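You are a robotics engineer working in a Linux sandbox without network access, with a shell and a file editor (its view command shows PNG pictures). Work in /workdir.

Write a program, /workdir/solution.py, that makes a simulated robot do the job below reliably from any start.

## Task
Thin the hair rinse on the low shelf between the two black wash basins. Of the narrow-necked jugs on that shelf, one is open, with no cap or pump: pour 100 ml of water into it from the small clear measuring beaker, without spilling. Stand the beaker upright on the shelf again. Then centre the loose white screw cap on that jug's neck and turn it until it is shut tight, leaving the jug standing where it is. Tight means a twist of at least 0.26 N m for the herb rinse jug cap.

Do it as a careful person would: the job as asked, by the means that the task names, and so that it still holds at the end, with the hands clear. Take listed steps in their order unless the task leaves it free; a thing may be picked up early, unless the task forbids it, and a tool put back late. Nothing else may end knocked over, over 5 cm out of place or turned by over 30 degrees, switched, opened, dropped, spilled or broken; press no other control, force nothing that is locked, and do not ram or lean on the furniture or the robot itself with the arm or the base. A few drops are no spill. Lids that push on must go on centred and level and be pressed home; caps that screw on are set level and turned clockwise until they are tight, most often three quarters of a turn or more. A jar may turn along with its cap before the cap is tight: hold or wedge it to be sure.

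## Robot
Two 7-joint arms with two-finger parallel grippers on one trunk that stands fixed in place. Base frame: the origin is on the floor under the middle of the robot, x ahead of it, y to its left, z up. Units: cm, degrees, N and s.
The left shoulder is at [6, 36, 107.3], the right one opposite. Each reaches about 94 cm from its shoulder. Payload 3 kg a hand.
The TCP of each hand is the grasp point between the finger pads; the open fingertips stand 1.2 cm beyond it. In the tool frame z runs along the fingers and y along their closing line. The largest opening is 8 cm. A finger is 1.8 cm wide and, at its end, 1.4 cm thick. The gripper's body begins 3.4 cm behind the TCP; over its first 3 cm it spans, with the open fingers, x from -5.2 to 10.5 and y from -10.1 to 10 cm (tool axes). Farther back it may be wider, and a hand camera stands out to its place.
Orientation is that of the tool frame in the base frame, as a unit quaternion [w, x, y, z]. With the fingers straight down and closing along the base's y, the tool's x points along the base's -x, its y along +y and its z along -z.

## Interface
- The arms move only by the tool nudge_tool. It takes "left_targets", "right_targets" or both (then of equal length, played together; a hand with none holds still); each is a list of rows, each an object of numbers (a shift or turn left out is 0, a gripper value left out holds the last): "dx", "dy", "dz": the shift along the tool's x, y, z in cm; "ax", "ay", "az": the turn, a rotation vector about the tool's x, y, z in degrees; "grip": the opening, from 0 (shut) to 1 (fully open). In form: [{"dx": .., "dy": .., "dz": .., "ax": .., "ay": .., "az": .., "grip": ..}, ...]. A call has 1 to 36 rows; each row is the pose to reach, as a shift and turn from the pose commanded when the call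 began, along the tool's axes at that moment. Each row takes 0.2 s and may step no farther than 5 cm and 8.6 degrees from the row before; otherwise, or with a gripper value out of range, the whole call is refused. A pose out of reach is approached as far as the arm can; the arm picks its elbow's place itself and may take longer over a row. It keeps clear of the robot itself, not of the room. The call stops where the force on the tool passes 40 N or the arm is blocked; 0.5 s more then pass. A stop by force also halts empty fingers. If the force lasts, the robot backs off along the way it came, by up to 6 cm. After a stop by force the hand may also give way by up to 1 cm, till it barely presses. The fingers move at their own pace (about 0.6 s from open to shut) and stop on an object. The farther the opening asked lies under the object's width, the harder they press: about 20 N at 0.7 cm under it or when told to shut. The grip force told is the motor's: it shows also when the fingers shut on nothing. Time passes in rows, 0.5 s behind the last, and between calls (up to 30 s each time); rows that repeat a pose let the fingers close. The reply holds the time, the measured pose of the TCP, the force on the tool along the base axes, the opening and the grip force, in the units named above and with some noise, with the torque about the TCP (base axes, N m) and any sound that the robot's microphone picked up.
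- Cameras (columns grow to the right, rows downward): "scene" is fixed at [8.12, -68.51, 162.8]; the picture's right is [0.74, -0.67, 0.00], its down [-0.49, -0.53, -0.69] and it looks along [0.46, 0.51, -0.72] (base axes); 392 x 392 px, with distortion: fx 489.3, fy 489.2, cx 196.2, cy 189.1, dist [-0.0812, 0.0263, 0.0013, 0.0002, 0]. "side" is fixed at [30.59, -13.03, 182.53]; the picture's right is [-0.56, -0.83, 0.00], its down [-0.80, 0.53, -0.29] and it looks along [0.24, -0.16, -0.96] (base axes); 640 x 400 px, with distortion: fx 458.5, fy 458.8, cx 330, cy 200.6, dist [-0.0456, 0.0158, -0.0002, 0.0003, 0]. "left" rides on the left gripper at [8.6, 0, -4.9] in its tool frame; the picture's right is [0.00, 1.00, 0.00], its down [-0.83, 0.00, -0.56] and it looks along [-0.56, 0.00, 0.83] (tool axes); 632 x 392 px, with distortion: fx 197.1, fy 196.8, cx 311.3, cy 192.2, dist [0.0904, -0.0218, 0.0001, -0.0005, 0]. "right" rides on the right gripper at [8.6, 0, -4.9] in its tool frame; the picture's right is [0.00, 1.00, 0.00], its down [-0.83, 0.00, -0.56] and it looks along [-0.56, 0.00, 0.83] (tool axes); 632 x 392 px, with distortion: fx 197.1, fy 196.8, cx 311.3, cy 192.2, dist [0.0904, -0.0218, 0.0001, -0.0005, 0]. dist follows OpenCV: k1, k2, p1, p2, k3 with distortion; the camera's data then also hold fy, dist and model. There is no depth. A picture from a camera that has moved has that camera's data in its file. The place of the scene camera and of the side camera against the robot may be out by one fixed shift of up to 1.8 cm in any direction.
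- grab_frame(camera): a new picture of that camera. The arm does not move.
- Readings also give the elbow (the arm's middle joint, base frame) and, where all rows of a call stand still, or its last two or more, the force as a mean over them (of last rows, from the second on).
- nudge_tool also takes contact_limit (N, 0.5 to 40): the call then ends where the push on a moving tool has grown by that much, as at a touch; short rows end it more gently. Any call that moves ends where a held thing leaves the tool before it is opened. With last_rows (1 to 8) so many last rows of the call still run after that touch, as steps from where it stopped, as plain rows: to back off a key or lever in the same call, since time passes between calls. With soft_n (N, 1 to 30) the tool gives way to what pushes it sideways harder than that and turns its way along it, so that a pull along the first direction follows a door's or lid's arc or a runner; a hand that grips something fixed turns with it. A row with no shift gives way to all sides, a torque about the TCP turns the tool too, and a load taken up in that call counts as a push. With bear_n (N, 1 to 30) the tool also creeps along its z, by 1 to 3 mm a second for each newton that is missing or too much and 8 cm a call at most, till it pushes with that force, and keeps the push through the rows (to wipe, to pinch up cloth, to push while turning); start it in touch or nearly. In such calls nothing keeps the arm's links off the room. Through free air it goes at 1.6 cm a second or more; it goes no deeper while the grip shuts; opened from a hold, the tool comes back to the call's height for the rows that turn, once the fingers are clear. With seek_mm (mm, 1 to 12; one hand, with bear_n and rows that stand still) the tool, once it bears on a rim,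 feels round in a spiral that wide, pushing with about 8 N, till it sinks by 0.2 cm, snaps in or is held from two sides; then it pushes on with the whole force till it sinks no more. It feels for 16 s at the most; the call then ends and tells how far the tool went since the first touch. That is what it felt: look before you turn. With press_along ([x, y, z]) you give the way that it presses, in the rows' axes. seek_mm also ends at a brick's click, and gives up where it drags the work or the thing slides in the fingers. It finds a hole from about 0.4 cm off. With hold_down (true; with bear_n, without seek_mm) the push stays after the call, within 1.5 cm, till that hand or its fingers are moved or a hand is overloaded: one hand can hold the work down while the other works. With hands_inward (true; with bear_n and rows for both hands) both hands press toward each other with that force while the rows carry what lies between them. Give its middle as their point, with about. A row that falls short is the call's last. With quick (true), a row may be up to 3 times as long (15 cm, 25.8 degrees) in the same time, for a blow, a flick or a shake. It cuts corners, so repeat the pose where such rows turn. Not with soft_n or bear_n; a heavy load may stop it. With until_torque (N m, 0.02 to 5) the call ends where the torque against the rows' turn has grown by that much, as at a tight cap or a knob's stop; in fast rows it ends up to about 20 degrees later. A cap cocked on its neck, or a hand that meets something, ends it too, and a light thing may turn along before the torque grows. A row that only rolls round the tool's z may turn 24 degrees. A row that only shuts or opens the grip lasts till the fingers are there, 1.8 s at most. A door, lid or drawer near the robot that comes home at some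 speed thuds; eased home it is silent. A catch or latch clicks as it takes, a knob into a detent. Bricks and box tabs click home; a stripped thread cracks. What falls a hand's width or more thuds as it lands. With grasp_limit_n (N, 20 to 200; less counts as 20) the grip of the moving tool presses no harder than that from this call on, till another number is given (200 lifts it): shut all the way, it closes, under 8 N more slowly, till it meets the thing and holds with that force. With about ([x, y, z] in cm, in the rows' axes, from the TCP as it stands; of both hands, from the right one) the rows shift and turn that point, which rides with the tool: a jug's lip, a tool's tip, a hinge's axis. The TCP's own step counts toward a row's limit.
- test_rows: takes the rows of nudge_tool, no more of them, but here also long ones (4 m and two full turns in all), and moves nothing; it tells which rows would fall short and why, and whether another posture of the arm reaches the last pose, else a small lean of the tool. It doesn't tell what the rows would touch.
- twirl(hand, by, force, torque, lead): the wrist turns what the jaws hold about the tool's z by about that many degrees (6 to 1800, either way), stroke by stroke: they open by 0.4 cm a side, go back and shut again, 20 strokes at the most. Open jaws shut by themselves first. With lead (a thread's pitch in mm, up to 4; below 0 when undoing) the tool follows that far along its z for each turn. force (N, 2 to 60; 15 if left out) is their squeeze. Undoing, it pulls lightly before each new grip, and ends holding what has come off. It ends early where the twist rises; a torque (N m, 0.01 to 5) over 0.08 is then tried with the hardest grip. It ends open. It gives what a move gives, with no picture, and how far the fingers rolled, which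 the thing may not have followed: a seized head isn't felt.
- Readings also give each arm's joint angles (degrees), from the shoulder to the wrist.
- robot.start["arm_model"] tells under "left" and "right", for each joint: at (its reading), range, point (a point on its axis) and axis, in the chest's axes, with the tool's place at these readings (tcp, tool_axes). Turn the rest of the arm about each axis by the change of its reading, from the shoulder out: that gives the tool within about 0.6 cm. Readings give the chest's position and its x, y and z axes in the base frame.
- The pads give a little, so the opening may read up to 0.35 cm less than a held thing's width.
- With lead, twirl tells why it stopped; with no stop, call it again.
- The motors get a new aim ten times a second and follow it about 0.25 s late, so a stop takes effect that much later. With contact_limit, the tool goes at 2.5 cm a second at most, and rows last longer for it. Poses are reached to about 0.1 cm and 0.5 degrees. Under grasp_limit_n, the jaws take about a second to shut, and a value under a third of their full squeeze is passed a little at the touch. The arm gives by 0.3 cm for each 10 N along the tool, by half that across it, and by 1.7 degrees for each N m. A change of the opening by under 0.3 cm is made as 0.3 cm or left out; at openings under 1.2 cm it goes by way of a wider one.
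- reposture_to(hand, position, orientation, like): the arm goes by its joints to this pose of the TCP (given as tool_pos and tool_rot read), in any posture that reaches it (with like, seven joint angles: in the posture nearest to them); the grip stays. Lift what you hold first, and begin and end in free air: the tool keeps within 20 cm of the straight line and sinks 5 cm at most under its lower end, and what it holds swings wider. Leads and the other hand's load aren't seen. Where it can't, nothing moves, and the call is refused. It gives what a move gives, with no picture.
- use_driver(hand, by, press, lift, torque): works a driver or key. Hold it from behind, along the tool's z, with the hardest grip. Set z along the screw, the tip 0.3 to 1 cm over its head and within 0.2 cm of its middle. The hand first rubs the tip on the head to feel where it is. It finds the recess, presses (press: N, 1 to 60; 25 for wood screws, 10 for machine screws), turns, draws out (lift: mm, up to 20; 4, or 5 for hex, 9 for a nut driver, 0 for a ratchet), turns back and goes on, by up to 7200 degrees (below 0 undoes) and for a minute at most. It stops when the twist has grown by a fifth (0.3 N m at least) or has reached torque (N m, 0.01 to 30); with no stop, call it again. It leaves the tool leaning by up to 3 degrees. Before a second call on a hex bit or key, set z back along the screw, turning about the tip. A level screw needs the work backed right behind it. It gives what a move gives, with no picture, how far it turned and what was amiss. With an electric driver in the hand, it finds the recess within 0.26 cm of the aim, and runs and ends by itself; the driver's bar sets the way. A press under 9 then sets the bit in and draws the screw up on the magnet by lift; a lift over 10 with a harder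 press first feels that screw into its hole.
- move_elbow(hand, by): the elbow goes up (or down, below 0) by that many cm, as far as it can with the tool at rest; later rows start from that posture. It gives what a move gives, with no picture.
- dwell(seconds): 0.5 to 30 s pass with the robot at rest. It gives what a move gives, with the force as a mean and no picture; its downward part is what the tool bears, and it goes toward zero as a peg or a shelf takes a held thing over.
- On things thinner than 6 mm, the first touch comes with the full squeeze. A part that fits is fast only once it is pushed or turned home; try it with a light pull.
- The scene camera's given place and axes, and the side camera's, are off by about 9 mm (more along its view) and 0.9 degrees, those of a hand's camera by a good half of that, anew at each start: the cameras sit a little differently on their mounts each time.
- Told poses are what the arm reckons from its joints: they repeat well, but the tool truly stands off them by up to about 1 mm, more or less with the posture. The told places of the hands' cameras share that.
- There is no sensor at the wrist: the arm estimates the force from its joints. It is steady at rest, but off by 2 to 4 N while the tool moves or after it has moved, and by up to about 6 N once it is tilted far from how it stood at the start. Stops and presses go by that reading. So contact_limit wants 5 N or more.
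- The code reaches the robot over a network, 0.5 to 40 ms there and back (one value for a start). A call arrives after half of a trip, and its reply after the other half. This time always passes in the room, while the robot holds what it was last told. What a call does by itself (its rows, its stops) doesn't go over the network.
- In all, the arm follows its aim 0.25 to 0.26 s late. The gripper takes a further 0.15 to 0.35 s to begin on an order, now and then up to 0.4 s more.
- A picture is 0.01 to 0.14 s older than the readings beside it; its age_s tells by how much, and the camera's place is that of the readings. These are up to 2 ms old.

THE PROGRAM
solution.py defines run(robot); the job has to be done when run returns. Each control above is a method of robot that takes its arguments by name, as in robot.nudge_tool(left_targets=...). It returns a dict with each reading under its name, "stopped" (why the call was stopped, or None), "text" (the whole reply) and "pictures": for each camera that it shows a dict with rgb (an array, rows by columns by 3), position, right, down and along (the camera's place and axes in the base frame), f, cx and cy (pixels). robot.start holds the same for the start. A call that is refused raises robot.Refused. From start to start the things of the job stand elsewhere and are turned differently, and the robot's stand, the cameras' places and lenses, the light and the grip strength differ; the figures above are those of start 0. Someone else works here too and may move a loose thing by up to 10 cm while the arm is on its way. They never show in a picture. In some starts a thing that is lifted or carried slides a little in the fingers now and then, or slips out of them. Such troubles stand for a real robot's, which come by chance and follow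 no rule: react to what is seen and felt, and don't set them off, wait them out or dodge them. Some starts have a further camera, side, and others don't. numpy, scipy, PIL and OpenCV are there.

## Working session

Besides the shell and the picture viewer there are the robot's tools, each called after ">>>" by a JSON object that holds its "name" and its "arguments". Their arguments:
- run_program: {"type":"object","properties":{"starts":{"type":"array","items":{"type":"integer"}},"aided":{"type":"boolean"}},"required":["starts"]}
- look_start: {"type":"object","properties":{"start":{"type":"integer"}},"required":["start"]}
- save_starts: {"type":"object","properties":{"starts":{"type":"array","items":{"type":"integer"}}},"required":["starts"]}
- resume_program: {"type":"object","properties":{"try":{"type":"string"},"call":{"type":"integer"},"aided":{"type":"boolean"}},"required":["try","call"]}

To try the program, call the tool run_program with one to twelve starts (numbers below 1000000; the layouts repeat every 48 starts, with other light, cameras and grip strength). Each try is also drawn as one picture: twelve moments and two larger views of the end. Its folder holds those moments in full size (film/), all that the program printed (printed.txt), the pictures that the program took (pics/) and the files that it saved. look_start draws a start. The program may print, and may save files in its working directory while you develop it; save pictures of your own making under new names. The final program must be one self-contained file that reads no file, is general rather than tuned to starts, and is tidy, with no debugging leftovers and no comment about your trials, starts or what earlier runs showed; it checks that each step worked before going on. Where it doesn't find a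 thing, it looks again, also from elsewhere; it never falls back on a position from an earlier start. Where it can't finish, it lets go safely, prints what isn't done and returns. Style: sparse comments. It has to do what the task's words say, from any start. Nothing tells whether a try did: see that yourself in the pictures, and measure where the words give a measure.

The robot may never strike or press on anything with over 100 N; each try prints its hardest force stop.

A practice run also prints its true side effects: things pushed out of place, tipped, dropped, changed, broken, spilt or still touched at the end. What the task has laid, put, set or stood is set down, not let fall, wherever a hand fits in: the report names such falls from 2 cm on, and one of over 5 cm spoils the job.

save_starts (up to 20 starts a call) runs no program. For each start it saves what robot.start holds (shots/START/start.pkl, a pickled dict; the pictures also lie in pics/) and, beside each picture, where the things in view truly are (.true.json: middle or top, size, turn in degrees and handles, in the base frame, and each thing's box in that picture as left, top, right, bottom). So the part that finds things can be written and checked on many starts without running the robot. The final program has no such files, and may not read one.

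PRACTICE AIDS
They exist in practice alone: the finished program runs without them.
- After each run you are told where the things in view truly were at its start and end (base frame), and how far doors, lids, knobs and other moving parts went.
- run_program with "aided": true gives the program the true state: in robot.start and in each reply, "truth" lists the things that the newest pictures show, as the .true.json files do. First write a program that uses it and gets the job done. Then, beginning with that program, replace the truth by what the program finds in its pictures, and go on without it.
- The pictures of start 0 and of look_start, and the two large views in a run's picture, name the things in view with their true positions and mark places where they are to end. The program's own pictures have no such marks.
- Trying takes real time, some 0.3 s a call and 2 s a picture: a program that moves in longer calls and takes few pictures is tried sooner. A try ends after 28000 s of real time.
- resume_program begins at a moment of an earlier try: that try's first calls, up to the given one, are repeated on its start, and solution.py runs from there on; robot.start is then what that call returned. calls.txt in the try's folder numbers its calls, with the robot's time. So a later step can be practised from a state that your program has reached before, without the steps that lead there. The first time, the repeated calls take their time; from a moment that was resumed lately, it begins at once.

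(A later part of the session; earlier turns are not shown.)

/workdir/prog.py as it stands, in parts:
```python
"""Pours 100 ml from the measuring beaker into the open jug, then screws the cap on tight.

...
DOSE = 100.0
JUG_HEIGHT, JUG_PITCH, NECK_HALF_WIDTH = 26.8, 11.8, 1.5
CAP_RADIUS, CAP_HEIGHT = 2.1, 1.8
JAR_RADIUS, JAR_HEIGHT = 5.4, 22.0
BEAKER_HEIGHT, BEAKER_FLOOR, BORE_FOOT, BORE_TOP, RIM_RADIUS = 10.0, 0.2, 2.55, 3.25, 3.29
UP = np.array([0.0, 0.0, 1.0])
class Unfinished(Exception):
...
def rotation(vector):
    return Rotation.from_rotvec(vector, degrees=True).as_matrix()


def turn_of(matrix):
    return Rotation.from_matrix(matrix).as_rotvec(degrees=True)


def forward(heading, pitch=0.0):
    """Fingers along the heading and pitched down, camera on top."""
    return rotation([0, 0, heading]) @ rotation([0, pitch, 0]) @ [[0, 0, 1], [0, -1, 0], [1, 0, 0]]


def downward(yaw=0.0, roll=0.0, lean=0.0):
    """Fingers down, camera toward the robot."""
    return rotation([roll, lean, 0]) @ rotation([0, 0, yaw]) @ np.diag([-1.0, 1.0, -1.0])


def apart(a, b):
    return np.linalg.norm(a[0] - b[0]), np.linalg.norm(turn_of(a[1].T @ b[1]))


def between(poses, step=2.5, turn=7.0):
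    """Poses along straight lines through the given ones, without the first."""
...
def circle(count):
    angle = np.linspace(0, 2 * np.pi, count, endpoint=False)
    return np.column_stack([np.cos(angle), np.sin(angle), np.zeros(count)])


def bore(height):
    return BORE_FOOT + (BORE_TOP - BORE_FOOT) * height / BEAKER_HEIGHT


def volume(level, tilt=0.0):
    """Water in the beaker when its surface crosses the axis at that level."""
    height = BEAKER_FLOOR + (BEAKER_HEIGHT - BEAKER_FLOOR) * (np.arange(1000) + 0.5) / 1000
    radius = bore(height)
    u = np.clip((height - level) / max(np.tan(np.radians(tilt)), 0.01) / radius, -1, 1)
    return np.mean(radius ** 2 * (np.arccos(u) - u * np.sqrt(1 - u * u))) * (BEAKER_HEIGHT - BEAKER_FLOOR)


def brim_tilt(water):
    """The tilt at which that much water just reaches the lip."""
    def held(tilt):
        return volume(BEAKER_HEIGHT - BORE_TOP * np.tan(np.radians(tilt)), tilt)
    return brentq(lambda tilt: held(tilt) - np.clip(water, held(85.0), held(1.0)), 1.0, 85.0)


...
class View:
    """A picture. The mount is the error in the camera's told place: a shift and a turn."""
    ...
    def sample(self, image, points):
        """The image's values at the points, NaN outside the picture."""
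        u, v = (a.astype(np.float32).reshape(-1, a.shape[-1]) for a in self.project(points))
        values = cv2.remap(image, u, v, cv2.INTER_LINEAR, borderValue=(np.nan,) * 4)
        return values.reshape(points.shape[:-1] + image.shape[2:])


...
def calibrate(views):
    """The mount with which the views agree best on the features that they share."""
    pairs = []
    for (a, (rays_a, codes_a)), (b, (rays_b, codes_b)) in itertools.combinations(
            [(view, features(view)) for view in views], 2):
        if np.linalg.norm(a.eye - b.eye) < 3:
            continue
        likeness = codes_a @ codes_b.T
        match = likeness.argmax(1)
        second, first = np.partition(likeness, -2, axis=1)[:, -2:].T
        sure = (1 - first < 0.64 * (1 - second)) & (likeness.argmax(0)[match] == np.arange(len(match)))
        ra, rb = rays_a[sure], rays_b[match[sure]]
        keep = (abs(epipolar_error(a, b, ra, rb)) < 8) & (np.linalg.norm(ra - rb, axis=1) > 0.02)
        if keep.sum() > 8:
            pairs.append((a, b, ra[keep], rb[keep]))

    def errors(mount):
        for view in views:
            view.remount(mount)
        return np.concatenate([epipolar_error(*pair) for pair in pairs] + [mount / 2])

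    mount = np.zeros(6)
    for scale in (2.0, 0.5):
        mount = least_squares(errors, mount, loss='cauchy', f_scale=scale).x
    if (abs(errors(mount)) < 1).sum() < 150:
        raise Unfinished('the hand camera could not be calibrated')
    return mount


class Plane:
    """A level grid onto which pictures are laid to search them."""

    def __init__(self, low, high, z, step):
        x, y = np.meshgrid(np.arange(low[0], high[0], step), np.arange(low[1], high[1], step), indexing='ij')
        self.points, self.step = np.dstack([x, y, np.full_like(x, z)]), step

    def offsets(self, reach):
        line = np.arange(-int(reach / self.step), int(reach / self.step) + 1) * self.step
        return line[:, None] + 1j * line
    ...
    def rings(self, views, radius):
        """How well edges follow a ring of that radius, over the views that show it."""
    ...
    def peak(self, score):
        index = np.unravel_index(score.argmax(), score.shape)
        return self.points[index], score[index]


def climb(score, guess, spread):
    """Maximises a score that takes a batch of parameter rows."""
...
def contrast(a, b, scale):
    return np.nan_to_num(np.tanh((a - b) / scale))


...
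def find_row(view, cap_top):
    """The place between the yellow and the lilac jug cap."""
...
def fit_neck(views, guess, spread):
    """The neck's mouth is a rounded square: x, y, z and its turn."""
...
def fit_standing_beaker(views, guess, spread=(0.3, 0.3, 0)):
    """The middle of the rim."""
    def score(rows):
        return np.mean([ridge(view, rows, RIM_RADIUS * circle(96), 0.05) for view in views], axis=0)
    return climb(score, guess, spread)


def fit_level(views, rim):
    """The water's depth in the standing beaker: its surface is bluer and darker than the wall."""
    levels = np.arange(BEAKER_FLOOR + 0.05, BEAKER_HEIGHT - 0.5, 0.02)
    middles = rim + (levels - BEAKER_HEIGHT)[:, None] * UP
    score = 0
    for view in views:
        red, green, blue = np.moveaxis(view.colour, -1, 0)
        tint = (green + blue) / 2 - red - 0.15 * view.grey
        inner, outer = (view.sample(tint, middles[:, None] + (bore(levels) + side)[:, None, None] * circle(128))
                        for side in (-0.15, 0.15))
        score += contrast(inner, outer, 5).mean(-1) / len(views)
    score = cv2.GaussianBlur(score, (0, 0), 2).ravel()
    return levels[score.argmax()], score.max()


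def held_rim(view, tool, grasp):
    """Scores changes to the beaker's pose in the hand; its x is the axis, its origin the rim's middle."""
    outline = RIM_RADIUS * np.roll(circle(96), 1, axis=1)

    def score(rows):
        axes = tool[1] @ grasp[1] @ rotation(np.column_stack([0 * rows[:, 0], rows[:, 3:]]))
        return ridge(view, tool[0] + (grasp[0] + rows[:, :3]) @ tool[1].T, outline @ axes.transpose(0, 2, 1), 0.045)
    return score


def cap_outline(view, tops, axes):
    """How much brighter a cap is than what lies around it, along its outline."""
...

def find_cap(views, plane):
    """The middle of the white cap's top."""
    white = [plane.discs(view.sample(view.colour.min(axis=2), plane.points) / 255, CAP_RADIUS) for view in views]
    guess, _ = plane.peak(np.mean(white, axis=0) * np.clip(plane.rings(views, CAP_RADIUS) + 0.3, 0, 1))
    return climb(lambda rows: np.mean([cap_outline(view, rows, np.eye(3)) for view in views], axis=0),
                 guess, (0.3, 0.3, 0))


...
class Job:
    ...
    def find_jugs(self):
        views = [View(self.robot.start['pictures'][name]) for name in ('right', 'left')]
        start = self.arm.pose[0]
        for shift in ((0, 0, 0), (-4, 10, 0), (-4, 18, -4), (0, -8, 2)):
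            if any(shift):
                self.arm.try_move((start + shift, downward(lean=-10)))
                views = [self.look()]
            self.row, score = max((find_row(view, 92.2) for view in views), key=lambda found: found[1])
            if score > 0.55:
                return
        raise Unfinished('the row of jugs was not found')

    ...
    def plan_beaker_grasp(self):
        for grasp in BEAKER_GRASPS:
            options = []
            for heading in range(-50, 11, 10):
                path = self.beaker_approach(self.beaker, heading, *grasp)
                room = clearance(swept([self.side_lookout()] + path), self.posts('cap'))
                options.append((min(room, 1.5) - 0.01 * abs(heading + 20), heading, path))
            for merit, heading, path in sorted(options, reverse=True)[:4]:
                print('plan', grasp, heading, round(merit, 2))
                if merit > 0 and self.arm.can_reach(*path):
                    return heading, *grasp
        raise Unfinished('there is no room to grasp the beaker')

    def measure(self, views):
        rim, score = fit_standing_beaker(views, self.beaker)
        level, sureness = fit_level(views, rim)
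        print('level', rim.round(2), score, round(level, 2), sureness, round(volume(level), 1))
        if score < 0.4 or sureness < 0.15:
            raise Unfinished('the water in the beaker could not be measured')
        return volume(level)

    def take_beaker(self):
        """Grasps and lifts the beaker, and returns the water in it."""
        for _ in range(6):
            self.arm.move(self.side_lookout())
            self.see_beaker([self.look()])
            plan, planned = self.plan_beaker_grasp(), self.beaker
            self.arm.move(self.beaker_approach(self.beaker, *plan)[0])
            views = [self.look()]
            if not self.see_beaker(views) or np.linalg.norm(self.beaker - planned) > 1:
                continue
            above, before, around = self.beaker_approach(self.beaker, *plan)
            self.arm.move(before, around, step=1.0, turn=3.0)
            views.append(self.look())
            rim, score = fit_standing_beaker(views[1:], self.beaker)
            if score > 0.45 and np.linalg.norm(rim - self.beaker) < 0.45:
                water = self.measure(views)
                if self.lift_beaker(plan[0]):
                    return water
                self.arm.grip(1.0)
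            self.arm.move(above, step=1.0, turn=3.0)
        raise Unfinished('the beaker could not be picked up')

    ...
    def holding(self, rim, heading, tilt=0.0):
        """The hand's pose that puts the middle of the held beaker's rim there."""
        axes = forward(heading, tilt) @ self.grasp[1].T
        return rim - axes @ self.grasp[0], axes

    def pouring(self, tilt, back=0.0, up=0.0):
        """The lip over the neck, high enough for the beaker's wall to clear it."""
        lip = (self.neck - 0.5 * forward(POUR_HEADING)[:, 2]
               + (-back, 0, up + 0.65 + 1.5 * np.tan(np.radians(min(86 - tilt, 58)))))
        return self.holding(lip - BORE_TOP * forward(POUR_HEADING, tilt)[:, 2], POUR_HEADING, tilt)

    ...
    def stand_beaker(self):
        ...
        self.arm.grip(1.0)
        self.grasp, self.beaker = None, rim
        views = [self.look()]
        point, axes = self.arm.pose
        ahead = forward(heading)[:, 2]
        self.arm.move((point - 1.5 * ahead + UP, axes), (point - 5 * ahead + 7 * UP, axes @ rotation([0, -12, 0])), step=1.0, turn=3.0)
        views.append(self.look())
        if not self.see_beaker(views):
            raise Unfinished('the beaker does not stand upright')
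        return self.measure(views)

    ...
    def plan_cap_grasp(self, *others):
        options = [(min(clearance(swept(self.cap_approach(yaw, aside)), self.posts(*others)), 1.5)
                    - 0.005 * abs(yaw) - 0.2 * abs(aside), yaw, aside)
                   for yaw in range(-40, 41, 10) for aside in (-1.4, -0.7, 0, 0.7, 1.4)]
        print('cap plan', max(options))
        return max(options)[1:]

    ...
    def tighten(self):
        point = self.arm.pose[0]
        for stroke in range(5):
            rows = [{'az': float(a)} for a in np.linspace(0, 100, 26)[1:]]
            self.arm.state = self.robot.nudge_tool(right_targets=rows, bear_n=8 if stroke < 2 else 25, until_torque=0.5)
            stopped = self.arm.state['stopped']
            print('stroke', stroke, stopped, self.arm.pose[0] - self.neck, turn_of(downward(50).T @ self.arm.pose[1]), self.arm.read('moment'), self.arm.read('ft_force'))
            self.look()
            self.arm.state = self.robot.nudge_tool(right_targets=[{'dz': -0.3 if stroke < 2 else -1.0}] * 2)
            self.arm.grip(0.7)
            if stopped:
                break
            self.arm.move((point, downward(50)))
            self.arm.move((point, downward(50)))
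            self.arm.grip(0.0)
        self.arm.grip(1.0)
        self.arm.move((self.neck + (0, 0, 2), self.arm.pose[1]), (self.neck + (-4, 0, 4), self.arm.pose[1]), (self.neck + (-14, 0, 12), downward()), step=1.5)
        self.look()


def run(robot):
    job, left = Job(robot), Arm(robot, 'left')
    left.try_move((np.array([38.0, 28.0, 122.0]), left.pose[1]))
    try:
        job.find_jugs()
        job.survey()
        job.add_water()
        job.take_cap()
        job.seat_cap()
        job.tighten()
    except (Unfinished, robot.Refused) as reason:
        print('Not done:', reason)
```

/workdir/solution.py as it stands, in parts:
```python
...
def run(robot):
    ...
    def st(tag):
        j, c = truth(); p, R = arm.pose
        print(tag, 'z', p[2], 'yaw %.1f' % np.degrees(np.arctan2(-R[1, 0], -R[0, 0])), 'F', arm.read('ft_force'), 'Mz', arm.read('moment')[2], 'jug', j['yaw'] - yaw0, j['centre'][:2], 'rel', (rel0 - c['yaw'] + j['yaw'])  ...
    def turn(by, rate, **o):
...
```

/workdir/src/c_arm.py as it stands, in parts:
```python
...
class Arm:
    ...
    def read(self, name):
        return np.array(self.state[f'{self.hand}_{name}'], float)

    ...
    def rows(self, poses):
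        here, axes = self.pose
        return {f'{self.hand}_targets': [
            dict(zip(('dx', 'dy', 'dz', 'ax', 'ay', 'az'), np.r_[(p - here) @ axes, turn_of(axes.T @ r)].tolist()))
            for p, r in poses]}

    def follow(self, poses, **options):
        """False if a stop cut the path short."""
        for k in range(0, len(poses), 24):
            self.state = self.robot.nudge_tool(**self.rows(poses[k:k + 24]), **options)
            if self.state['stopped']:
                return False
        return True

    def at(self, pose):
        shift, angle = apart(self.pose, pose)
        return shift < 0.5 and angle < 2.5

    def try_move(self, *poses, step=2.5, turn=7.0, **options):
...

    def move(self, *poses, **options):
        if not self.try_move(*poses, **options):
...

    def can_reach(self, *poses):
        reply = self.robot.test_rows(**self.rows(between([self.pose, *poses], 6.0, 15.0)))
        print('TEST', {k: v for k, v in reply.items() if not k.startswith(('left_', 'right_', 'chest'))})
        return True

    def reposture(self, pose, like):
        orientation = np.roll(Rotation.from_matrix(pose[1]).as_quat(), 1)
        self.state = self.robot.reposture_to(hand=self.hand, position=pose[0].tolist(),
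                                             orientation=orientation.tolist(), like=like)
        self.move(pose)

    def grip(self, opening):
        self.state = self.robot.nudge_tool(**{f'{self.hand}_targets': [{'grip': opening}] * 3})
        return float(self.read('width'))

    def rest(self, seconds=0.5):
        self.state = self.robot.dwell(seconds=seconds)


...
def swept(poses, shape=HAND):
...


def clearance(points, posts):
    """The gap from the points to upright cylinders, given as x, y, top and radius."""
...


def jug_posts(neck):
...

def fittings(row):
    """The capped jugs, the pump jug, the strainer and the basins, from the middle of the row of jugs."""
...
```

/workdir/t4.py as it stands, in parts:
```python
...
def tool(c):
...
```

```bash
cd /workdir; python - <<'EOF'
import re
s=open('src/c_arm.py').read()
a=s.index('    def can_reach'); b=s.index('    def reposture')
s=s[:a]+'''    def can_reach(self, *poses):
        reply = self.robot.test_rows(**self.rows(between([self.pose, *poses], 6.0, 15.0)))
        note('test', reply['text'][:200])  # DEV
        return 'every row is in reach' in reply['text']

'''+s[b:]
a=s.index('    def grip'); b=s.index('    def rest')
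s=s[:a]+'''    def nudge(self, rows, **options):
        self.state = self.robot.nudge_tool(**{f'{self.hand}_targets': rows}, **options)

    def grip(self, opening, limit=200):
        self.nudge([{'grip': opening}] * 3, grasp_limit_n=limit)
        return self.read('width')

'''+s[b:]
open('src/c_arm.py','w').write(s)

s=open('src/b_vision.py').read()
a=s.index('def fit_level'); b=s.index('def held_rim')
s=s[:a]+'''def fit_level(views, rims):
    """The water's depth in the standing beaker: its surface is bluer and darker than the wall."""
    levels = np.arange(BEAKER_FLOOR + 0.05, BEAKER_HEIGHT - 0.5, 0.02)
    score = 0
    for view, rim in zip(views, rims):
        middles = rim + (levels - BEAKER_HEIGHT)[:, None] * UP
        red, green, blue = np.moveaxis(view.colour, -1, 0)
        tint = (green + blue) / 2 - red - 0.15 * view.grey
        inner, outer = (view.sample(tint, middles[:, None] + (bore(levels) + side)[:, None, None] * circle(128))
                        for side in (-0.15, 0.15))
        score += contrast(inner, outer, 5).mean(-1) / len(views)
    score = cv2.GaussianBlur(score, (0, 0), 2).ravel()
    return levels[score.argmax()], score.max()


'''+s[b:]
s=s.replace('''def find_cap(views, plane):''','''def fit_held_cap(view, tool, top):
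    """The cap's top in the hand's axes, and its tilt about the line between the fingers."""
    def score(rows):
        axes = tool[1] @ rotation(rows[:, 3:] * (0, 1, 0)) @ downward()
        return cap_outline(view, tool[0] + rows[:, :3] @ tool[1].T, axes)
    return climb(score, np.r_[top, 0], (0.3, 0.1, 0.3, 5))


def find_cap(views, plane):''')
open('src/b_vision.py','w').write(s)
EOF
cat > src/d_job.py <<'EOF'
# The job

SIDE_POSTURE = [55, 5, -30, 140, -105, 45, -40]
DOWN_POSTURE = [0, -10, 0, 130, 0, 60, 0]
SURVEY = [((-12, 0, 16), downward()), ((-8, 2, 12), downward(45)), ((-3, 6, 9), downward(90)),
          ((-12, 0, 10), downward(30, roll=-25)), ((-12, 0, 8), downward(lean=-18)),
          ((-12, 0, 10), downward(-30, roll=25)), ((-3, -6, 9), downward(-90)),
          ((-8, -2, 12), downward(-45)), ((-6, 0, 7), downward())]
CAP_LOOKOUTS = [((-8, 0, 8), downward()), ((-9, 7, 9), downward(30)), ((-9, -7, 9), downward(-30)),
                ((-13, 0, 8), downward(lean=-15))]
# Pitch of the fingers, their depth under the rim, and how far they stay short of the beaker's axis.
BEAKER_GRASPS = [(0, 3.0, 0.35), (10, 2.2, 0.5), (16, 1.6, 0.55), (22, 1.4, 0.55)]
POUR_HEADING = -40
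POUR_LAG = 3.4  # the water stands a little over the lip, which is worth this much tilt
CAP_DEPTH = 0.3  # of the grasp point under the cap's top
CAP_SEAT = 0.65  # of the cap's top over the neck, before it is turned


class Job:
    def __init__(self, robot):
        self.robot, self.arm = robot, Arm(robot, 'right')
        self.mount = np.zeros(6)
        self.row = self.neck = self.neck_turn = self.beaker = self.cap = self.jar = None
        self.grasp = self.heading = self.cap_grasp = None
        self.slid = False

    def look(self):
        self.arm.rest()
        return View(self.robot.grab_frame(camera='right')['pictures']['right'], self.mount)

    # Finding things

    def shelf_plane(self, over_shelf):
        return Plane(self.row[:2] - (26, 28), self.row[:2] + (2, 33), self.row[2] - JUG_HEIGHT + over_shelf, 0.12)

    def on_shelf(self, points):
        x, y, _ = np.moveaxis(points - self.row, -1, 0)
        return (x > -20.5) & (x < -4) & (y > -22) & (y < 29)

    def posts(self, *loose):
        return (fittings(self.row) + jug_posts(self.neck) + [np.r_[self.jar, 6.2]]
                + [np.r_[top, radius] for top, radius in loose])

    def find_jugs(self):
        views = [View(self.robot.start['pictures'][name]) for name in ('right', 'left')]
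        start = self.arm.pose[0]
        for shift in ((0, 0, 0), (-4, 10, 0), (-4, 18, -4), (0, -8, 2)):
            if any(shift):
                self.arm.try_move((start + shift, downward(lean=-10)))
                views = [self.look()]
            self.row, score = max((find_row(view, ROW_HEIGHT) for view in views), key=lambda found: found[1])
            note('row', self.row, score)  # DEV
            if score > 0.55:
                return
        raise Unfinished('the row of jugs was not found')

    def survey(self):
        for shift in ((0, 0, 0), (-2, 2, 1), (-1, -3, 2)):
            views = []
            for offset, axes in SURVEY:
                self.arm.try_move((self.row + offset + shift, axes))
                views.append(self.look())
                if len(views) == 1:
                    self.row = find_row(views[0], self.row[2])[0]
            mount = calibrate(views)
            note('mount', mount)  # DEV
            if mount is None:
                continue
            self.mount = mount
            self.row = find_row(views[0], self.row[2])[0]
            if not self.see_neck(views, [views[2], views[6]]):
                continue
            self.row[2] = self.neck[2]
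            if np.linalg.norm(self.neck - self.row) < 1.2:
                self.row = self.neck.copy()
            plane = self.shelf_plane(JAR_HEIGHT)
            self.jar = plane.peak(plane.rings(views, JAR_RADIUS) * self.on_shelf(plane.points))[0]
            note('jar', self.jar - self.row)  # DEV
            if self.see_beaker(views) and self.see_cap(views):
                return
        raise Unfinished('the open jug, the beaker or the cap was not found')

    def search(self, name, see, lookouts):
        for pose in lookouts:
            self.arm.try_move(pose)
            if see([self.look()]):
                return
        raise Unfinished(f'the {name} was not found')

    def see_neck(self, views, close=None):
        """Its height is measured only when two close views are given."""
        plane = Plane(self.row[:2] - (16, 9), self.row[:2] + (7, 9), self.row[2], 0.08)
        guess, _ = plane.peak(plane.rings(views, 1.6))
        found, score = fit_neck(close or views, np.r_[guess, 0], (0.3, 0.3, 0.3 if close else 0, 20))
        note('neck', found, score)  # DEV
        if score > 0.55:
            self.neck, self.neck_turn = found[:3], found[3]
        return score > 0.55

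    def neck_in_place(self, view):
        found, score = fit_neck([view], np.r_[self.neck, self.neck_turn], (0.25, 0.25, 0, 4))
        note('neck check', found - np.r_[self.neck, self.neck_turn], score)  # DEV
        return score > 0.4 and np.linalg.norm(found[:3] - self.neck) < 0.35

    def see_beaker(self, views):
        plane = self.shelf_plane(BEAKER_HEIGHT - 0.05)
        guess, votes = plane.peak(plane.rings(views, RIM_RADIUS) * self.on_shelf(plane.points))
        rim, score = fit_standing_beaker(views, guess)
        note('beaker', rim, votes, score)  # DEV
        found = votes + score > 0.85
        if found:
            self.beaker = rim
        return found

    def see_cap(self, views):
        top, score = find_cap(views, self.shelf_plane(CAP_HEIGHT))
        note('cap', top, score)  # DEV
        found = score > 0.45 and self.on_shelf(top)
        if found:
            self.cap = top
        return found

    # The water

    def side_lookouts(self):
        x = max(self.row[0] - 20, 40)
        return [(np.r_[x, self.row[1:] + (y, 6)], forward(heading, pitch))
                for y, heading, pitch in ((7, -30, 35), (13, -20, 50), (1, -35, 50), (-4, -45, 40))]

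    def beaker_approach(self, heading, pitch, depth, short):
        """Poses above, before and round the beaker."""
        ahead = forward(heading)[:, 2]
        point = self.beaker - depth * UP - short * ahead
        return [(point - 5 * ahead + 7 * UP, forward(heading, pitch + 12)),
                (point - 2 * ahead + 0.7 * UP, forward(heading, pitch)), (point, forward(heading, pitch))]

    def plan_beaker_grasp(self):
        for grasp in BEAKER_GRASPS:
            options = []
            for heading in range(-50, 11, 10):
                path = self.beaker_approach(heading, *grasp)
                room = clearance(swept([self.arm.pose] + path), self.posts((self.cap, 2.2)))
                options.append((min(room, 1.5) - 0.01 * abs(heading + 20), heading, path))
            for merit, heading, path in sorted(options, reverse=True)[:4]:
                note('plan', grasp, heading, merit)  # DEV
                if merit > 0 and self.arm.can_reach(*path):
                    return heading, *grasp
        raise Unfinished('there is no room to grasp the beaker')

    def measure(self, views):
        rims, scores = zip(*(fit_standing_beaker([view], self.beaker) for view in views))
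        level, sureness = fit_level(views, rims)
        note('level', *rims, np.array(scores), level, sureness, volume(level), *[volume(fit_level([v], [r])[0]) for v, r in zip(views, rims)])  # DEV
        if min(scores) < 0.35 or sureness < 0.15:
            raise Unfinished('the water in the beaker could not be measured')
        return volume(level)

    def take_beaker(self):
        """Grasps and lifts the beaker, and returns the water in it."""
        for _ in range(6):
            self.search('beaker', self.see_beaker, self.side_lookouts())
            plan, planned = self.plan_beaker_grasp(), self.beaker
            self.arm.move(self.beaker_approach(*plan)[0])
            views = [self.look()]
            if not self.see_beaker(views) or np.linalg.norm(self.beaker - planned) > 1:
                continue
            above, before, around = self.beaker_approach(*plan)
            if self.arm.try_move(before, around, step=1.0, turn=3.0):
                views.append(self.look())
                rim, score = fit_standing_beaker(views[1:], self.beaker)
                if score > 0.45 and np.linalg.norm(rim - self.beaker) < 0.45:
                    water = self.measure(views)
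                    if self.lift_beaker(plan[0]):
                        return water
                    self.arm.grip(1.0)
            self.arm.move(before, above, step=1.0, turn=3.0)
        raise Unfinished('the beaker could not be picked up')

    def lift_beaker(self, heading):
        if not 5.8 < self.arm.grip(0.0, limit=20) < 7:
            return False
        self.beaker, _ = fit_standing_beaker([self.look()], self.beaker)
        point, axes = self.arm.pose
        self.grasp = (self.beaker - point) @ axes, axes.T @ forward(heading)
        self.heading, self.slid = heading, False
        self.arm.try_move((point + 2 * UP, axes), step=0.4)
        return self.track_beaker(self.look())

    def track_beaker(self, view):
        """Follows the beaker if it has slid in the fingers. False if it is gone."""
        if self.arm.read('width') < 5.5:
            self.grasp = None
            return False
        score = held_rim(view, self.arm.pose, self.grasp)
        change, best = climb(score, np.zeros(5), (0.3, 0.15, 0.3, 4, 3))
        note('track', change, best, score(np.zeros((1, 5)))[0])  # DEV
        if best > 0.4 and (np.linalg.norm(change[:3]) > 0.4 or np.linalg.norm(change[3:]) > 4):
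            self.grasp = self.grasp[0] + change[:3], self.grasp[1] @ rotation(np.r_[0, change[3:]])
            self.slid = True
        return True

    def check_beaker(self):
        view = self.look()
        if not self.track_beaker(view):
            raise Unfinished('the beaker slipped out of the fingers')
        return view

    def holding(self, rim, heading, tilt=0.0):
        """The hand's pose that puts the middle of the held beaker's rim there."""
        axes = forward(heading, tilt) @ self.grasp[1].T
        return rim - axes @ self.grasp[0], axes

    def pouring(self, tilt, back=0.0, up=0.0):
        """The lip over the neck, high enough for the beaker's wall to clear it."""
        lip = (self.neck - 0.5 * forward(POUR_HEADING)[:, 2]
               + (-back, 0, up + 0.65 + 1.5 * np.tan(np.radians(min(86 - tilt, 58)))))
        return self.holding(lip - BORE_TOP * forward(POUR_HEADING, tilt)[:, 2], POUR_HEADING, tilt)

    def carrying(self):
        return self.holding(self.row + (-14, 7, 3), -30, 12)

    def pour(self, water, keep, lag):
        """Tilts the beaker over the neck until that much is left. Returns the tilt, None if the neck has moved."""
        ready = min(44.0, brim_tilt(water) - 7)
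        near = self.pouring(min(28.0, ready), back=6, up=2)
        self.arm.move(self.holding(self.beaker + (-1.5, 0, 7), self.heading), self.carrying(), near, step=1.2, turn=3.0)
        seen = self.neck_in_place(self.check_beaker())
        self.arm.move(self.pouring(ready, up=1), step=0.8, turn=2.5)
        tilt = None
        if self.neck_in_place(self.check_beaker()) or seen:
            self.arm.move(self.pouring(ready), step=0.8, turn=2.5)
            tilt = ready
            while True:
                last = min(brim_tilt(keep + 12 * self.slid) + lag, 87.0)
                if tilt >= last:
                    break
                goal = min(tilt + 8, last)
                tilts = np.r_[np.linspace(tilt, goal, int((goal - tilt) / 0.45) + 2)[1:]]
                tilt = goal
                if not self.arm.follow([self.pouring(t) for t in tilts]):
                    break
                self.check_beaker()
            self.arm.rest(2.5)
            self.arm.follow([self.pouring(t) for t in np.r_[np.arange(tilt, ready, -2.5), ready]])
        self.arm.move(near, self.carrying(), step=1.5, turn=4.0)
        return tilt

    def plan_beaker_place(self):
        """A free spot and a heading that leave room to grasp the cap."""
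        reach, posts = swept(self.cap_approach(*self.plan_cap_grasp()[1:])), self.posts((self.cap, 2.2))
        spots = []
        for x, y in itertools.product(np.arange(-15, -10, 1.0), np.arange(-4, 21, 1.0)):
            rim = np.r_[self.row[:2] + (x, y), self.beaker[2]]
            room = min(clearance(reach, [np.r_[rim, 3.5]]), clearance(rim[None] - 9.5 * UP, posts) - 3.5)
            spots.append((min(room, 1.5) - 0.03 * np.linalg.norm(rim - self.beaker), rim))
        options = []
        for (merit, rim), heading in itertools.product(sorted(spots, key=lambda s: -s[0])[:12], range(-50, 11, 10)):
            path = [self.carrying(), self.holding(rim + (-1.5, 0, 7), heading), self.holding(rim, heading)]
            options.append((merit + min(clearance(swept(path), posts), 1.5) - 0.01 * abs(heading + 20), rim, heading, path))
        for merit, rim, heading, path in sorted(options, key=lambda o: -o[0])[:12]:
            note('place', merit, rim - self.row, heading)  # DEV
            if self.arm.can_reach(*path):
                return rim, heading
        return self.beaker, self.heading

    def stand_beaker(self):
        """Sets the beaker down, and returns the water in it."""
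        self.check_beaker()
        rim, heading = self.plan_beaker_place()
        self.arm.move(self.holding(rim + (-1.5, 0, 7), heading), self.holding(rim + 2.5 * UP, heading), step=1.5, turn=4.0)
        self.check_beaker()
        self.arm.move(self.holding(rim + 0.6 * UP, heading), step=0.5, turn=2.0)
        self.arm.try_move(self.holding(rim - 0.25 * UP, heading), step=0.1, contact_limit=7)
        note('down by', self.arm.pose[0] - self.holding(rim, heading)[0])  # DEV
        self.arm.grip(1.0, limit=20)
        self.grasp, self.beaker = None, rim
        views = [self.look()]
        point, axes = self.arm.pose
        ahead = forward(heading)[:, 2]
        self.arm.move((point - 2.2 * ahead + 0.3 * UP, axes), (point - 5 * ahead + 7 * UP, axes @ rotation([0, -12, 0])),
                      step=0.8, turn=3.0)
        views.append(self.look())
        if not self.see_beaker(views[1:]):
            raise Unfinished('the beaker does not stand upright')
        return self.measure(views)

    def add_water(self):
        self.arm.move((self.row + (-14, 0, 14), downward()))
        self.arm.reposture(self.side_lookouts()[0], SIDE_POSTURE)
        full = water = self.take_beaker()
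        lag = POUR_LAG
        for attempt in range(4):
            if attempt:
                self.take_beaker()
            tilt = self.pour(water, full - DOSE, lag)
            water = self.stand_beaker()
            note('POURED', full - water, 'of', full, 'tilt', tilt, 'lag', tilt and tilt - brim_tilt(water), self.slid)  # DEV
            if full - water > DOSE - 5:
                break
            if tilt is None:
                self.search('open jug', self.see_neck, self.side_lookouts())
            elif not self.slid:
                lag = np.clip(tilt - brim_tilt(water), 2, 7)
        else:
            raise Unfinished(f'only {full - water:.0f} ml were poured')
        print(f'Poured {full - water:.0f} ml.')
        self.arm.move(self.side_lookouts()[0])
        self.arm.reposture((self.row + (-14, 0, 14), downward()), DOWN_POSTURE)

    # The cap

    def cap_approach(self, yaw, aside):
        axes = downward(yaw)
        point = self.cap - CAP_DEPTH * UP + aside * axes[:, 1]
        return [(np.r_[point[:2], self.row[2] + 6], axes), (point + 5 * UP, axes), (point, axes)]

    def plan_cap_grasp(self, *loose):
        return max((min(clearance(swept(self.cap_approach(yaw, aside)), self.posts(*loose)), 1.5)
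                    - 0.005 * abs(yaw) - 0.2 * abs(aside), yaw, aside)
                   for yaw in range(-40, 41, 10) for aside in (-1.4, -0.7, 0, 0.7, 1.4))

    def take_cap(self):
        """Returns False if the cap was not where it had been seen, or was lost."""
        self.search('cap', self.see_cap, [(self.row + offset, axes) for offset, axes in CAP_LOOKOUTS])
        (room, *plan), planned = self.plan_cap_grasp((self.beaker, 3.5)), self.cap
        note('cap plan', room, plan)  # DEV
        high, low, _ = self.cap_approach(*plan)
        self.arm.move(high, low, step=2.0)
        held = False
        if self.see_cap([self.look()]) and np.linalg.norm(self.cap - planned) < 0.8:
            high, low, around = self.cap_approach(*plan)
            if self.arm.try_move(around, step=0.5, contact_limit=10) and 3.7 < self.arm.grip(0.0) < 4.6:
                self.look()  # DEV
                held = self.arm.try_move(low, high, step=1.2) and self.arm.read('width') > 3.7
        if not held:
            self.arm.grip(1.0)
            self.arm.move(high)
        return held

    def seat_cap(self):
        """Returns False if the cap was lost on the way."""
        if not self.arm.try_move((self.neck + (-3, -6, 9), downward(-90))) and self.arm.read('width') < 3.7:
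            return False
        view = self.look()
        self.neck_in_place(view)
        found, score = fit_held_cap(view, self.arm.pose, (0, 0, -CAP_DEPTH))
        note('held cap', found, score)  # DEV
        axes = downward(55)
        self.arm.move((self.neck + (-3, 0, 4), axes), (self.neck + (0, 0, 2.1), axes), step=1.0)
        self.arm.move((self.neck + (0, 0, 2.0), axes))
        self.look()  # DEV
        self.arm.try_move((self.neck - 0.3 * UP, axes), step=0.15, contact_limit=6)
        note('seat', self.arm.pose[0] - self.neck)  # DEV
        self.look()  # DEV
        return True

    def turn_cap(self, middle, yaw, angle, rate, press, torque):
        """Takes a new hold and turns the cap clockwise under a push. True if the thread resisted."""
        self.arm.grip(0.7)
        for _ in range(2):
            self.arm.move((middle, downward(yaw)), turn=8.0)
        if not 3.7 < self.arm.grip(0.0) < 4.6:
            raise Unfinished('the cap is not on the neck')
        press = min(press, 0.85 * float(self.arm.read('grasp_force')))
        self.arm.nudge([{}] * 6, bear_n=press, hold_down=True)
        before = self.arm.read('moment')[2]
        self.arm.nudge([{'az': a} for a in np.linspace(0, angle, int(angle / rate) + 2)[1:].tolist()],
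                       bear_n=press, until_torque=torque)
        resisted = bool(self.arm.state['stopped']) or self.arm.read('moment')[2] - before > 0.4
        note('stroke', angle, press, self.arm.pose[0] - self.neck, turn_of(downward(yaw).T @ self.arm.pose[1]), before, self.arm.read('moment')[2], self.arm.read('ft_force'), self.arm.state['stopped'])  # DEV
        self.arm.nudge([{'dz': -0.03 * max(float(self.arm.read('ft_force')[2]), 0.0)}] * 2)
        self.look()  # DEV
        return resisted

    def tighten(self):
        """Runs the cap on lightly, then bears down on it so that the jug stays put while the thread binds."""
        middle = self.neck + 0.1 * UP
        for _ in range(2):
            self.turn_cap(middle, 55, 115, 8, 5, 0.9)
        for angle in (63, 20, 20, 20):
            if self.turn_cap(middle, 30, angle, 5, 22, 0.9):
                return
            middle[:2] = self.arm.pose[0][:2]
        raise Unfinished('the cap did not get tight')

    def close_jug(self):
        for _ in range(6):
            if self.take_cap() and self.seat_cap():
                break
        else:
            raise Unfinished('the cap could not be set on the neck')
        self.tighten()
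        self.arm.grip(1.0)
        point, axes = self.arm.pose
        self.arm.move((point + 1.9 * UP, axes), (point + (-4, 0, 4), axes), (self.neck + (-14, 0, 12), downward()), step=1.5)
        self.look()  # DEV


def run(robot):
    job, left = Job(robot), Arm(robot, 'left')
    left.try_move((np.array([38.0, 28.0, 122.0]), left.pose[1]))
    try:
        job.find_jugs()
        job.survey()
        job.add_water()
        job.close_jug()
        print('The cap is tight.')
    except (Unfinished, robot.Refused) as reason:
        print('Not done:', reason)
EOF
python - <<'EOF'
s=open('/workdir/src/a_base.py').read()
s=s.replace("JUG_HEIGHT, JUG_PITCH,","ROW_HEIGHT = 92.2\nJUG_HEIGHT, JUG_PITCH,")
open('/workdir/src/a_base.py','w').write(s)
s=open('/workdir/src/b_vision.py').read()
s=s.replace("""    if (abs(errors(mount)) < 1).sum() < 150:
        raise Unfinished('the hand camera could not be calibrated')
    return mount""","""    return mount if (abs(errors(mount)) < 1).sum() > 150 else None""")
s=s.replace('''agree best on the features that they share."""''','''agree best on the features that they share, None if too few."""''')
open('/workdir/src/b_vision.py','w').write(s)
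EOF
cat > src/z_dev.py <<'EOF'


import pickle, sys as _sys
_log = []
def _fmt(a):
    if isinstance(a, np.ndarray) and a.ndim: return '[' + ','.join(f'{x:.2f}' for x in a.ravel()) + ']'
    if isinstance(a, (float, np.floating, np.ndarray)): return f'{float(a):.2f}'
    return str(a)
def note(*a):
    with open('log.txt', 'a') as f: f.write(' '.join(map(_fmt, a)) + '\n')
_n = [0]
def _dev_look(self):
    self.arm.rest()
    r = self.robot.grab_frame(camera='right')
    pic = dict(r['pictures']['right'])
    tag = _sys._getframe(1).f_code.co_name
    if tag in ('check_beaker', 'search'): tag = _sys._getframe(2).f_code.co_name
    pickle.dump(dict(pic, reading={k: v for k, v in self.arm.state.items() if k != 'pictures'}, truth=r.get('truth'), mount=self.mount,
                     job={k: v for k, v in vars(self).items() if k not in ('robot', 'arm')}), open(f'v{_n[0]:02d}_{tag}.pkl', 'wb'))
    T = {t['name']: t for t in r.get('truth') or []}
    txt = ' '.join(f"{s}{T[n]['centre']}/{T[n]['yaw']:.0f}/{T[n].get('tilt')}" for s, n in (('B', 'measuring beaker'), ('J', 'herb rinse jug'), ('C', 'herb rinse jug cap')) if n in T)
    note(f"  [{_n[0]} {tag} t={self.arm.state['time_s']} w={self.arm.state['right_width']} g={self.arm.state['right_grasp_force']} q={[round(a) for a in self.arm.state['right_joint angles']]}]".replace(', ', ','), txt.replace(', ', ','))
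    _n[0] += 1
    return View(pic, self.mount)
Job.look = _dev_look
_follow = Arm.follow
def _dev_follow(self, poses, **options):
    ok = _follow(self, poses, **options)
    extra = [l for l in self.state['text'].split('\n') if not l.startswith(('time_s', 'chest', 'left_', 'right_')) and 'joints allow' not in l]
    if extra or not self.at(poses[-1]): note('  MOVE', _sys._getframe(2).f_code.co_name, _sys._getframe(3).f_code.co_name, np.round(apart(self.pose, poses[-1]), 2), [e[:200] for e in extra])
    return ok
Arm.follow = _dev_follow
EOF
cat > mk.sh <<'EOF'
#!/bin/bash
cd /workdir; cat src/a_base.py src/b_vision.py src/c_arm.py src/d_job.py > prog.py
if [ "$1" = final ]; then grep -v '# DEV$' prog.py > solution.py; else cat prog.py src/z_dev.py $1 > solution.py; fi
python -c "import solution"
EOF
./mk.sh
```

```text
(no output)
```

>>> {"name": "run_program", "arguments": {"starts": [0,1,8,24], "aided": true}}

```text
start 0: the program ran to its end; ended at 121 s after 86 calls; force stops 0; side effects: none; picture: runs/016_start0/film.png
truly, at the start (base frame, cm): measuring beaker middle [51.5, -20.0, 70.5], turned -178.0 degrees; herb rinse jug middle [66.6, -30.8, 78.9], turned -94.0 degrees; shampoo shelf top [63.0, -27.0, 65.5], turned -90.0 degrees; shampoo pump middle [69.4, -6.2, 100.0], slid to -0.0 (shut 0.0, open 1.8); yellow scrub sponge middle [75.5, -27.8, 124.8]; blue shampoo jug cap middle [66.7, -42.4, 91.7], turned -94.0 degrees; left bowl tap knob middle [67.5, 12.2, 93.0], turned to 0.0 degrees (shut 0.0, open 90.0); detangler jug cap middle [66.7, -18.8, 91.7], turned -98.0 degrees
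truly, at the end (base frame, cm): measuring beaker middle [50.9, -13.9, 70.5], turned -162.0 degrees; herb rinse jug middle [66.6, -30.8, 78.9], turned -94.0 degrees; shampoo shelf top [63.0, -27.0, 65.5], turned -90.0 degrees; drain hair strainer middle [51.5, -3.7, 67.2], turned -90.0 degrees; detangler jug middle [66.6, -18.9, 78.9], turned -98.0 degrees; herb rinse jug cap middle [53.0, -29.0, 66.4], turned -90.0 degrees; detangler jug cap middle [66.7, -18.8, 91.7], turned -98.0 degrees; shampoo pump jug middle [71.0, -5.0, 81.1], turned -52.0 degrees; shampoo pump middle [69.4, -6.2, 100.0], slid to -0.0 (shut 0.0, open 1.8); frosted mixing jar middle [53.0, -46.5, 76.5], turned -90.0 degrees; left bowl tap knob middle [67.5, 12.2, 93.0], turned to 0.0 degrees (shut 0.0, open 90.0); blue shampoo jug middle [66.6, -42.5, 78.9], turned -94.0 degrees; left spray head middle [52.3, 23.1, 68.8], turned -90.0 degrees; blue shampoo jug cap middle [66.7, -42.4, 91.7], turned -94.0 degrees
truly, parts that move: shampoo pump slides from 0 (shut) to 18 (open) mm: -0 at the start, -0 to -0 on the way, -0 at the end; left bowl tap knob turns from 0 (shut) to 90 (open) degrees: 0 at the start, 0 to 0 on the way, 0 at the end
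Not done: the water in the beaker could not be measured

start 1: the program ran to its end; ended at 214 s after 149 calls; force stops 0; side effects: none; picture: runs/016_start1/film.png
truly, at the start (base frame, cm): measuring beaker middle [37.9, -13.7, 70.5], turned 170.0 degrees; herb rinse jug middle [52.4, -30.8, 78.9], turned -94.0 degrees; shampoo shelf top [48.0, -27.0, 65.5], turned -90.0 degrees; shampoo pump middle [55.2, -6.2, 100.0], slid to -0.0 (shut 0.0, open 1.8); yellow scrub sponge middle [60.5, -27.8, 124.8]; detangler jug cap middle [52.5, -18.8, 91.7], turned -98.0 degrees; blue shampoo jug cap middle [52.5, -42.4, 91.7], turned -94.0 degrees; left bowl tap knob middle [52.5, 12.2, 93.0], turned to 0.0 degrees (shut 0.0, open 90.0); frosted mixing jar middle [38.8, -46.5, 76.5], turned -90.0 degrees; shampoo pump jug middle [56.8, -5.0, 81.1], turned -52.0 degrees; blue shampoo jug middle [52.4, -42.5, 78.9], turned -94.0 degrees; detangler jug middle [52.4, -18.9, 78.9], turned -98.0 degrees
truly, at the end (base frame, cm): measuring beaker middle [37.3, -12.9, 70.5], turned 180.0 degrees; herb rinse jug middle [52.3, -30.9, 78.9], turned -109.0 degrees; shampoo shelf top [48.0, -27.0, 65.5], turned -90.0 degrees; herb rinse jug cap middle [52.4, -30.8, 91.7], turned 40.0 degrees; blue shampoo jug cap middle [52.5, -42.4, 91.7], turned -94.0 degrees; detangler jug cap middle [52.5, -18.8, 91.7], turned -98.0 degrees; shampoo pump middle [55.2, -6.2, 100.0], slid to -0.0 (shut 0.0, open 1.8); yellow scrub sponge middle [60.5, -27.8, 124.8]; detangler jug middle [52.4, -18.9, 78.9], turned -98.0 degrees; blue shampoo jug middle [52.4, -42.5, 78.9], turned -94.0 degrees; frosted mixing jar middle [38.8, -46.5, 76.5], turned -90.0 degrees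; left bowl tap knob middle [52.5, 12.2, 93.0], turned to 0.0 degrees (shut 0.0, open 90.0); shampoo pump jug middle [56.8, -5.0, 81.1], turned -52.0 degrees; left spray hose middle [43.1, 37.0, 80.7]
truly, parts that move: shampoo pump slides from 0 (shut) to 18 (open) mm: -0 at the start, -0 to -0 on the way, -0 at the end; left bowl tap knob turns from 0 (shut) to 90 (open) degrees: 0 at the start, 0 to 0 on the way, 0 at the end; sea kelp wash flip cap turns from 0 (shut) to 130 (open) degrees: -0 at the start, -0 to -0 on the way, -0 at the end
Poured 104 ml.
The cap is tight.

start 8: the program ran to its end; ended at 116 s after 81 calls; force stops 0; side effects: none; picture: runs/016_start8/film.png
truly, at the start (base frame, cm): measuring beaker middle [47.7, -19.2, 70.5], turned -67.0 degrees; herb rinse jug middle [62.4, -30.8, 78.9], turned -94.0 degrees; shampoo shelf top [58.0, -27.0, 65.5], turned -90.0 degrees; shampoo pump middle [65.2, -6.2, 100.0], slid to -0.0 (shut 0.0, open 1.8); yellow scrub sponge middle [70.5, -27.8, 124.8]; blue shampoo jug cap middle [62.5, -42.4, 91.7], turned -94.0 degrees; left bowl tap knob middle [62.5, 12.2, 93.0], turned to 0.0 degrees (shut 0.0, open 90.0); detangler jug cap middle [62.5, -18.8, 91.7], turned -98.0 degrees
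truly, at the end (base frame, cm): measuring beaker middle [47.7, -12.5, 70.5], turned -55.0 degrees; herb rinse jug middle [62.4, -30.8, 78.9], turned -94.0 degrees; shampoo shelf top [58.0, -27.0, 65.5], turned -90.0 degrees; drain hair strainer middle [47.3, -3.7, 67.2], turned -90.0 degrees; herb rinse jug cap middle [48.0, -29.0, 66.4], turned -90.0 degrees; detangler jug middle [62.4, -18.9, 78.9], turned -98.0 degrees; shampoo pump jug middle [66.8, -5.0, 81.1], turned -52.0 degrees; detangler jug cap middle [62.5, -18.8, 91.7], turned -98.0 degrees; frosted mixing jar middle [48.8, -46.5, 76.5], turned -90.0 degrees; shampoo pump middle [65.2, -6.2, 100.0], slid to -0.0 (shut 0.0, open 1.8); blue shampoo jug middle [62.4, -42.5, 78.9], turned -94.0 degrees; left spray head middle [47.3, 23.1, 68.8], turned -90.0 degrees; left bowl tap knob middle [62.5, 12.2, 93.0], turned to 0.0 degrees (shut 0.0, open 90.0); blue shampoo jug cap middle [62.5, -42.4, 91.7], turned -94.0 degrees; left spray hose middle [53.1, 37.0, 80.7]
truly, parts that move: shampoo pump slides from 0 (shut) to 18 (open) mm: -0 at the start, -0 to -0 on the way, -0 at the end; left bowl tap knob turns from 0 (shut) to 90 (open) degrees: 0 at the start, 0 to 0 on the way, 0 at the end
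Not done: the arm did not get through (out of reach)

start 24: the program ran to its end; ended at 126 s after 100 calls; force stops 0; side effects: none; picture: runs/016_start24/film.png
truly, at the start (base frame, cm): measuring beaker middle [65.0, -18.5, 70.5], turned 179.0 degrees; herb rinse jug middle [77.4, -30.8, 78.9], turned -94.0 degrees; shampoo shelf top [73.0, -27.0, 65.5], turned -90.0 degrees; blue shampoo jug cap middle [77.5, -42.4, 91.7], turned -94.0 degrees; yellow scrub sponge middle [85.5, -27.8, 124.8]; frosted mixing jar middle [63.8, -46.5, 76.5], turned -90.0 degrees
truly, at the end (base frame, cm): measuring beaker middle [65.0, -18.5, 70.5], turned 179.0 degrees; herb rinse jug middle [77.4, -30.8, 78.9], turned -94.0 degrees; shampoo shelf top [73.0, -27.0, 65.5], turned -90.0 degrees; herb rinse jug cap middle [63.0, -29.0, 66.4], turned -90.0 degrees; detangler jug middle [77.4, -18.9, 78.9], turned -98.0 degrees; drain hair strainer middle [62.3, -3.7, 67.2], turned -90.0 degrees; detangler jug cap middle [77.5, -18.8, 91.7], turned -98.0 degrees; shampoo pump jug middle [81.8, -4.9, 81.1], turned -52.0 degrees; frosted mixing jar middle [63.8, -46.5, 76.5], turned -90.0 degrees; blue shampoo jug middle [77.4, -42.5, 78.9], turned -94.0 degrees; shampoo pump middle [80.2, -6.2, 100.0], slid to -0.0 (shut 0.0, open 1.8); blue shampoo jug cap middle [77.5, -42.4, 91.7], turned -94.0 degrees; left bowl tap knob middle [77.5, 12.2, 93.0], turned to 0.0 degrees (shut 0.0, open 90.0); left spray head middle [62.3, 23.1, 68.8], turned -90.0 degrees
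truly, parts that move: shampoo pump slides from 0 (shut) to 18 (open) mm: -0 at the start, -0 to -0 on the way, -0 at the end; left bowl tap knob turns from 0 (shut) to 90 (open) degrees: 0 at the start, 0 to 0 on the way, 0 at the end
Not done: the beaker could not be picked up
```

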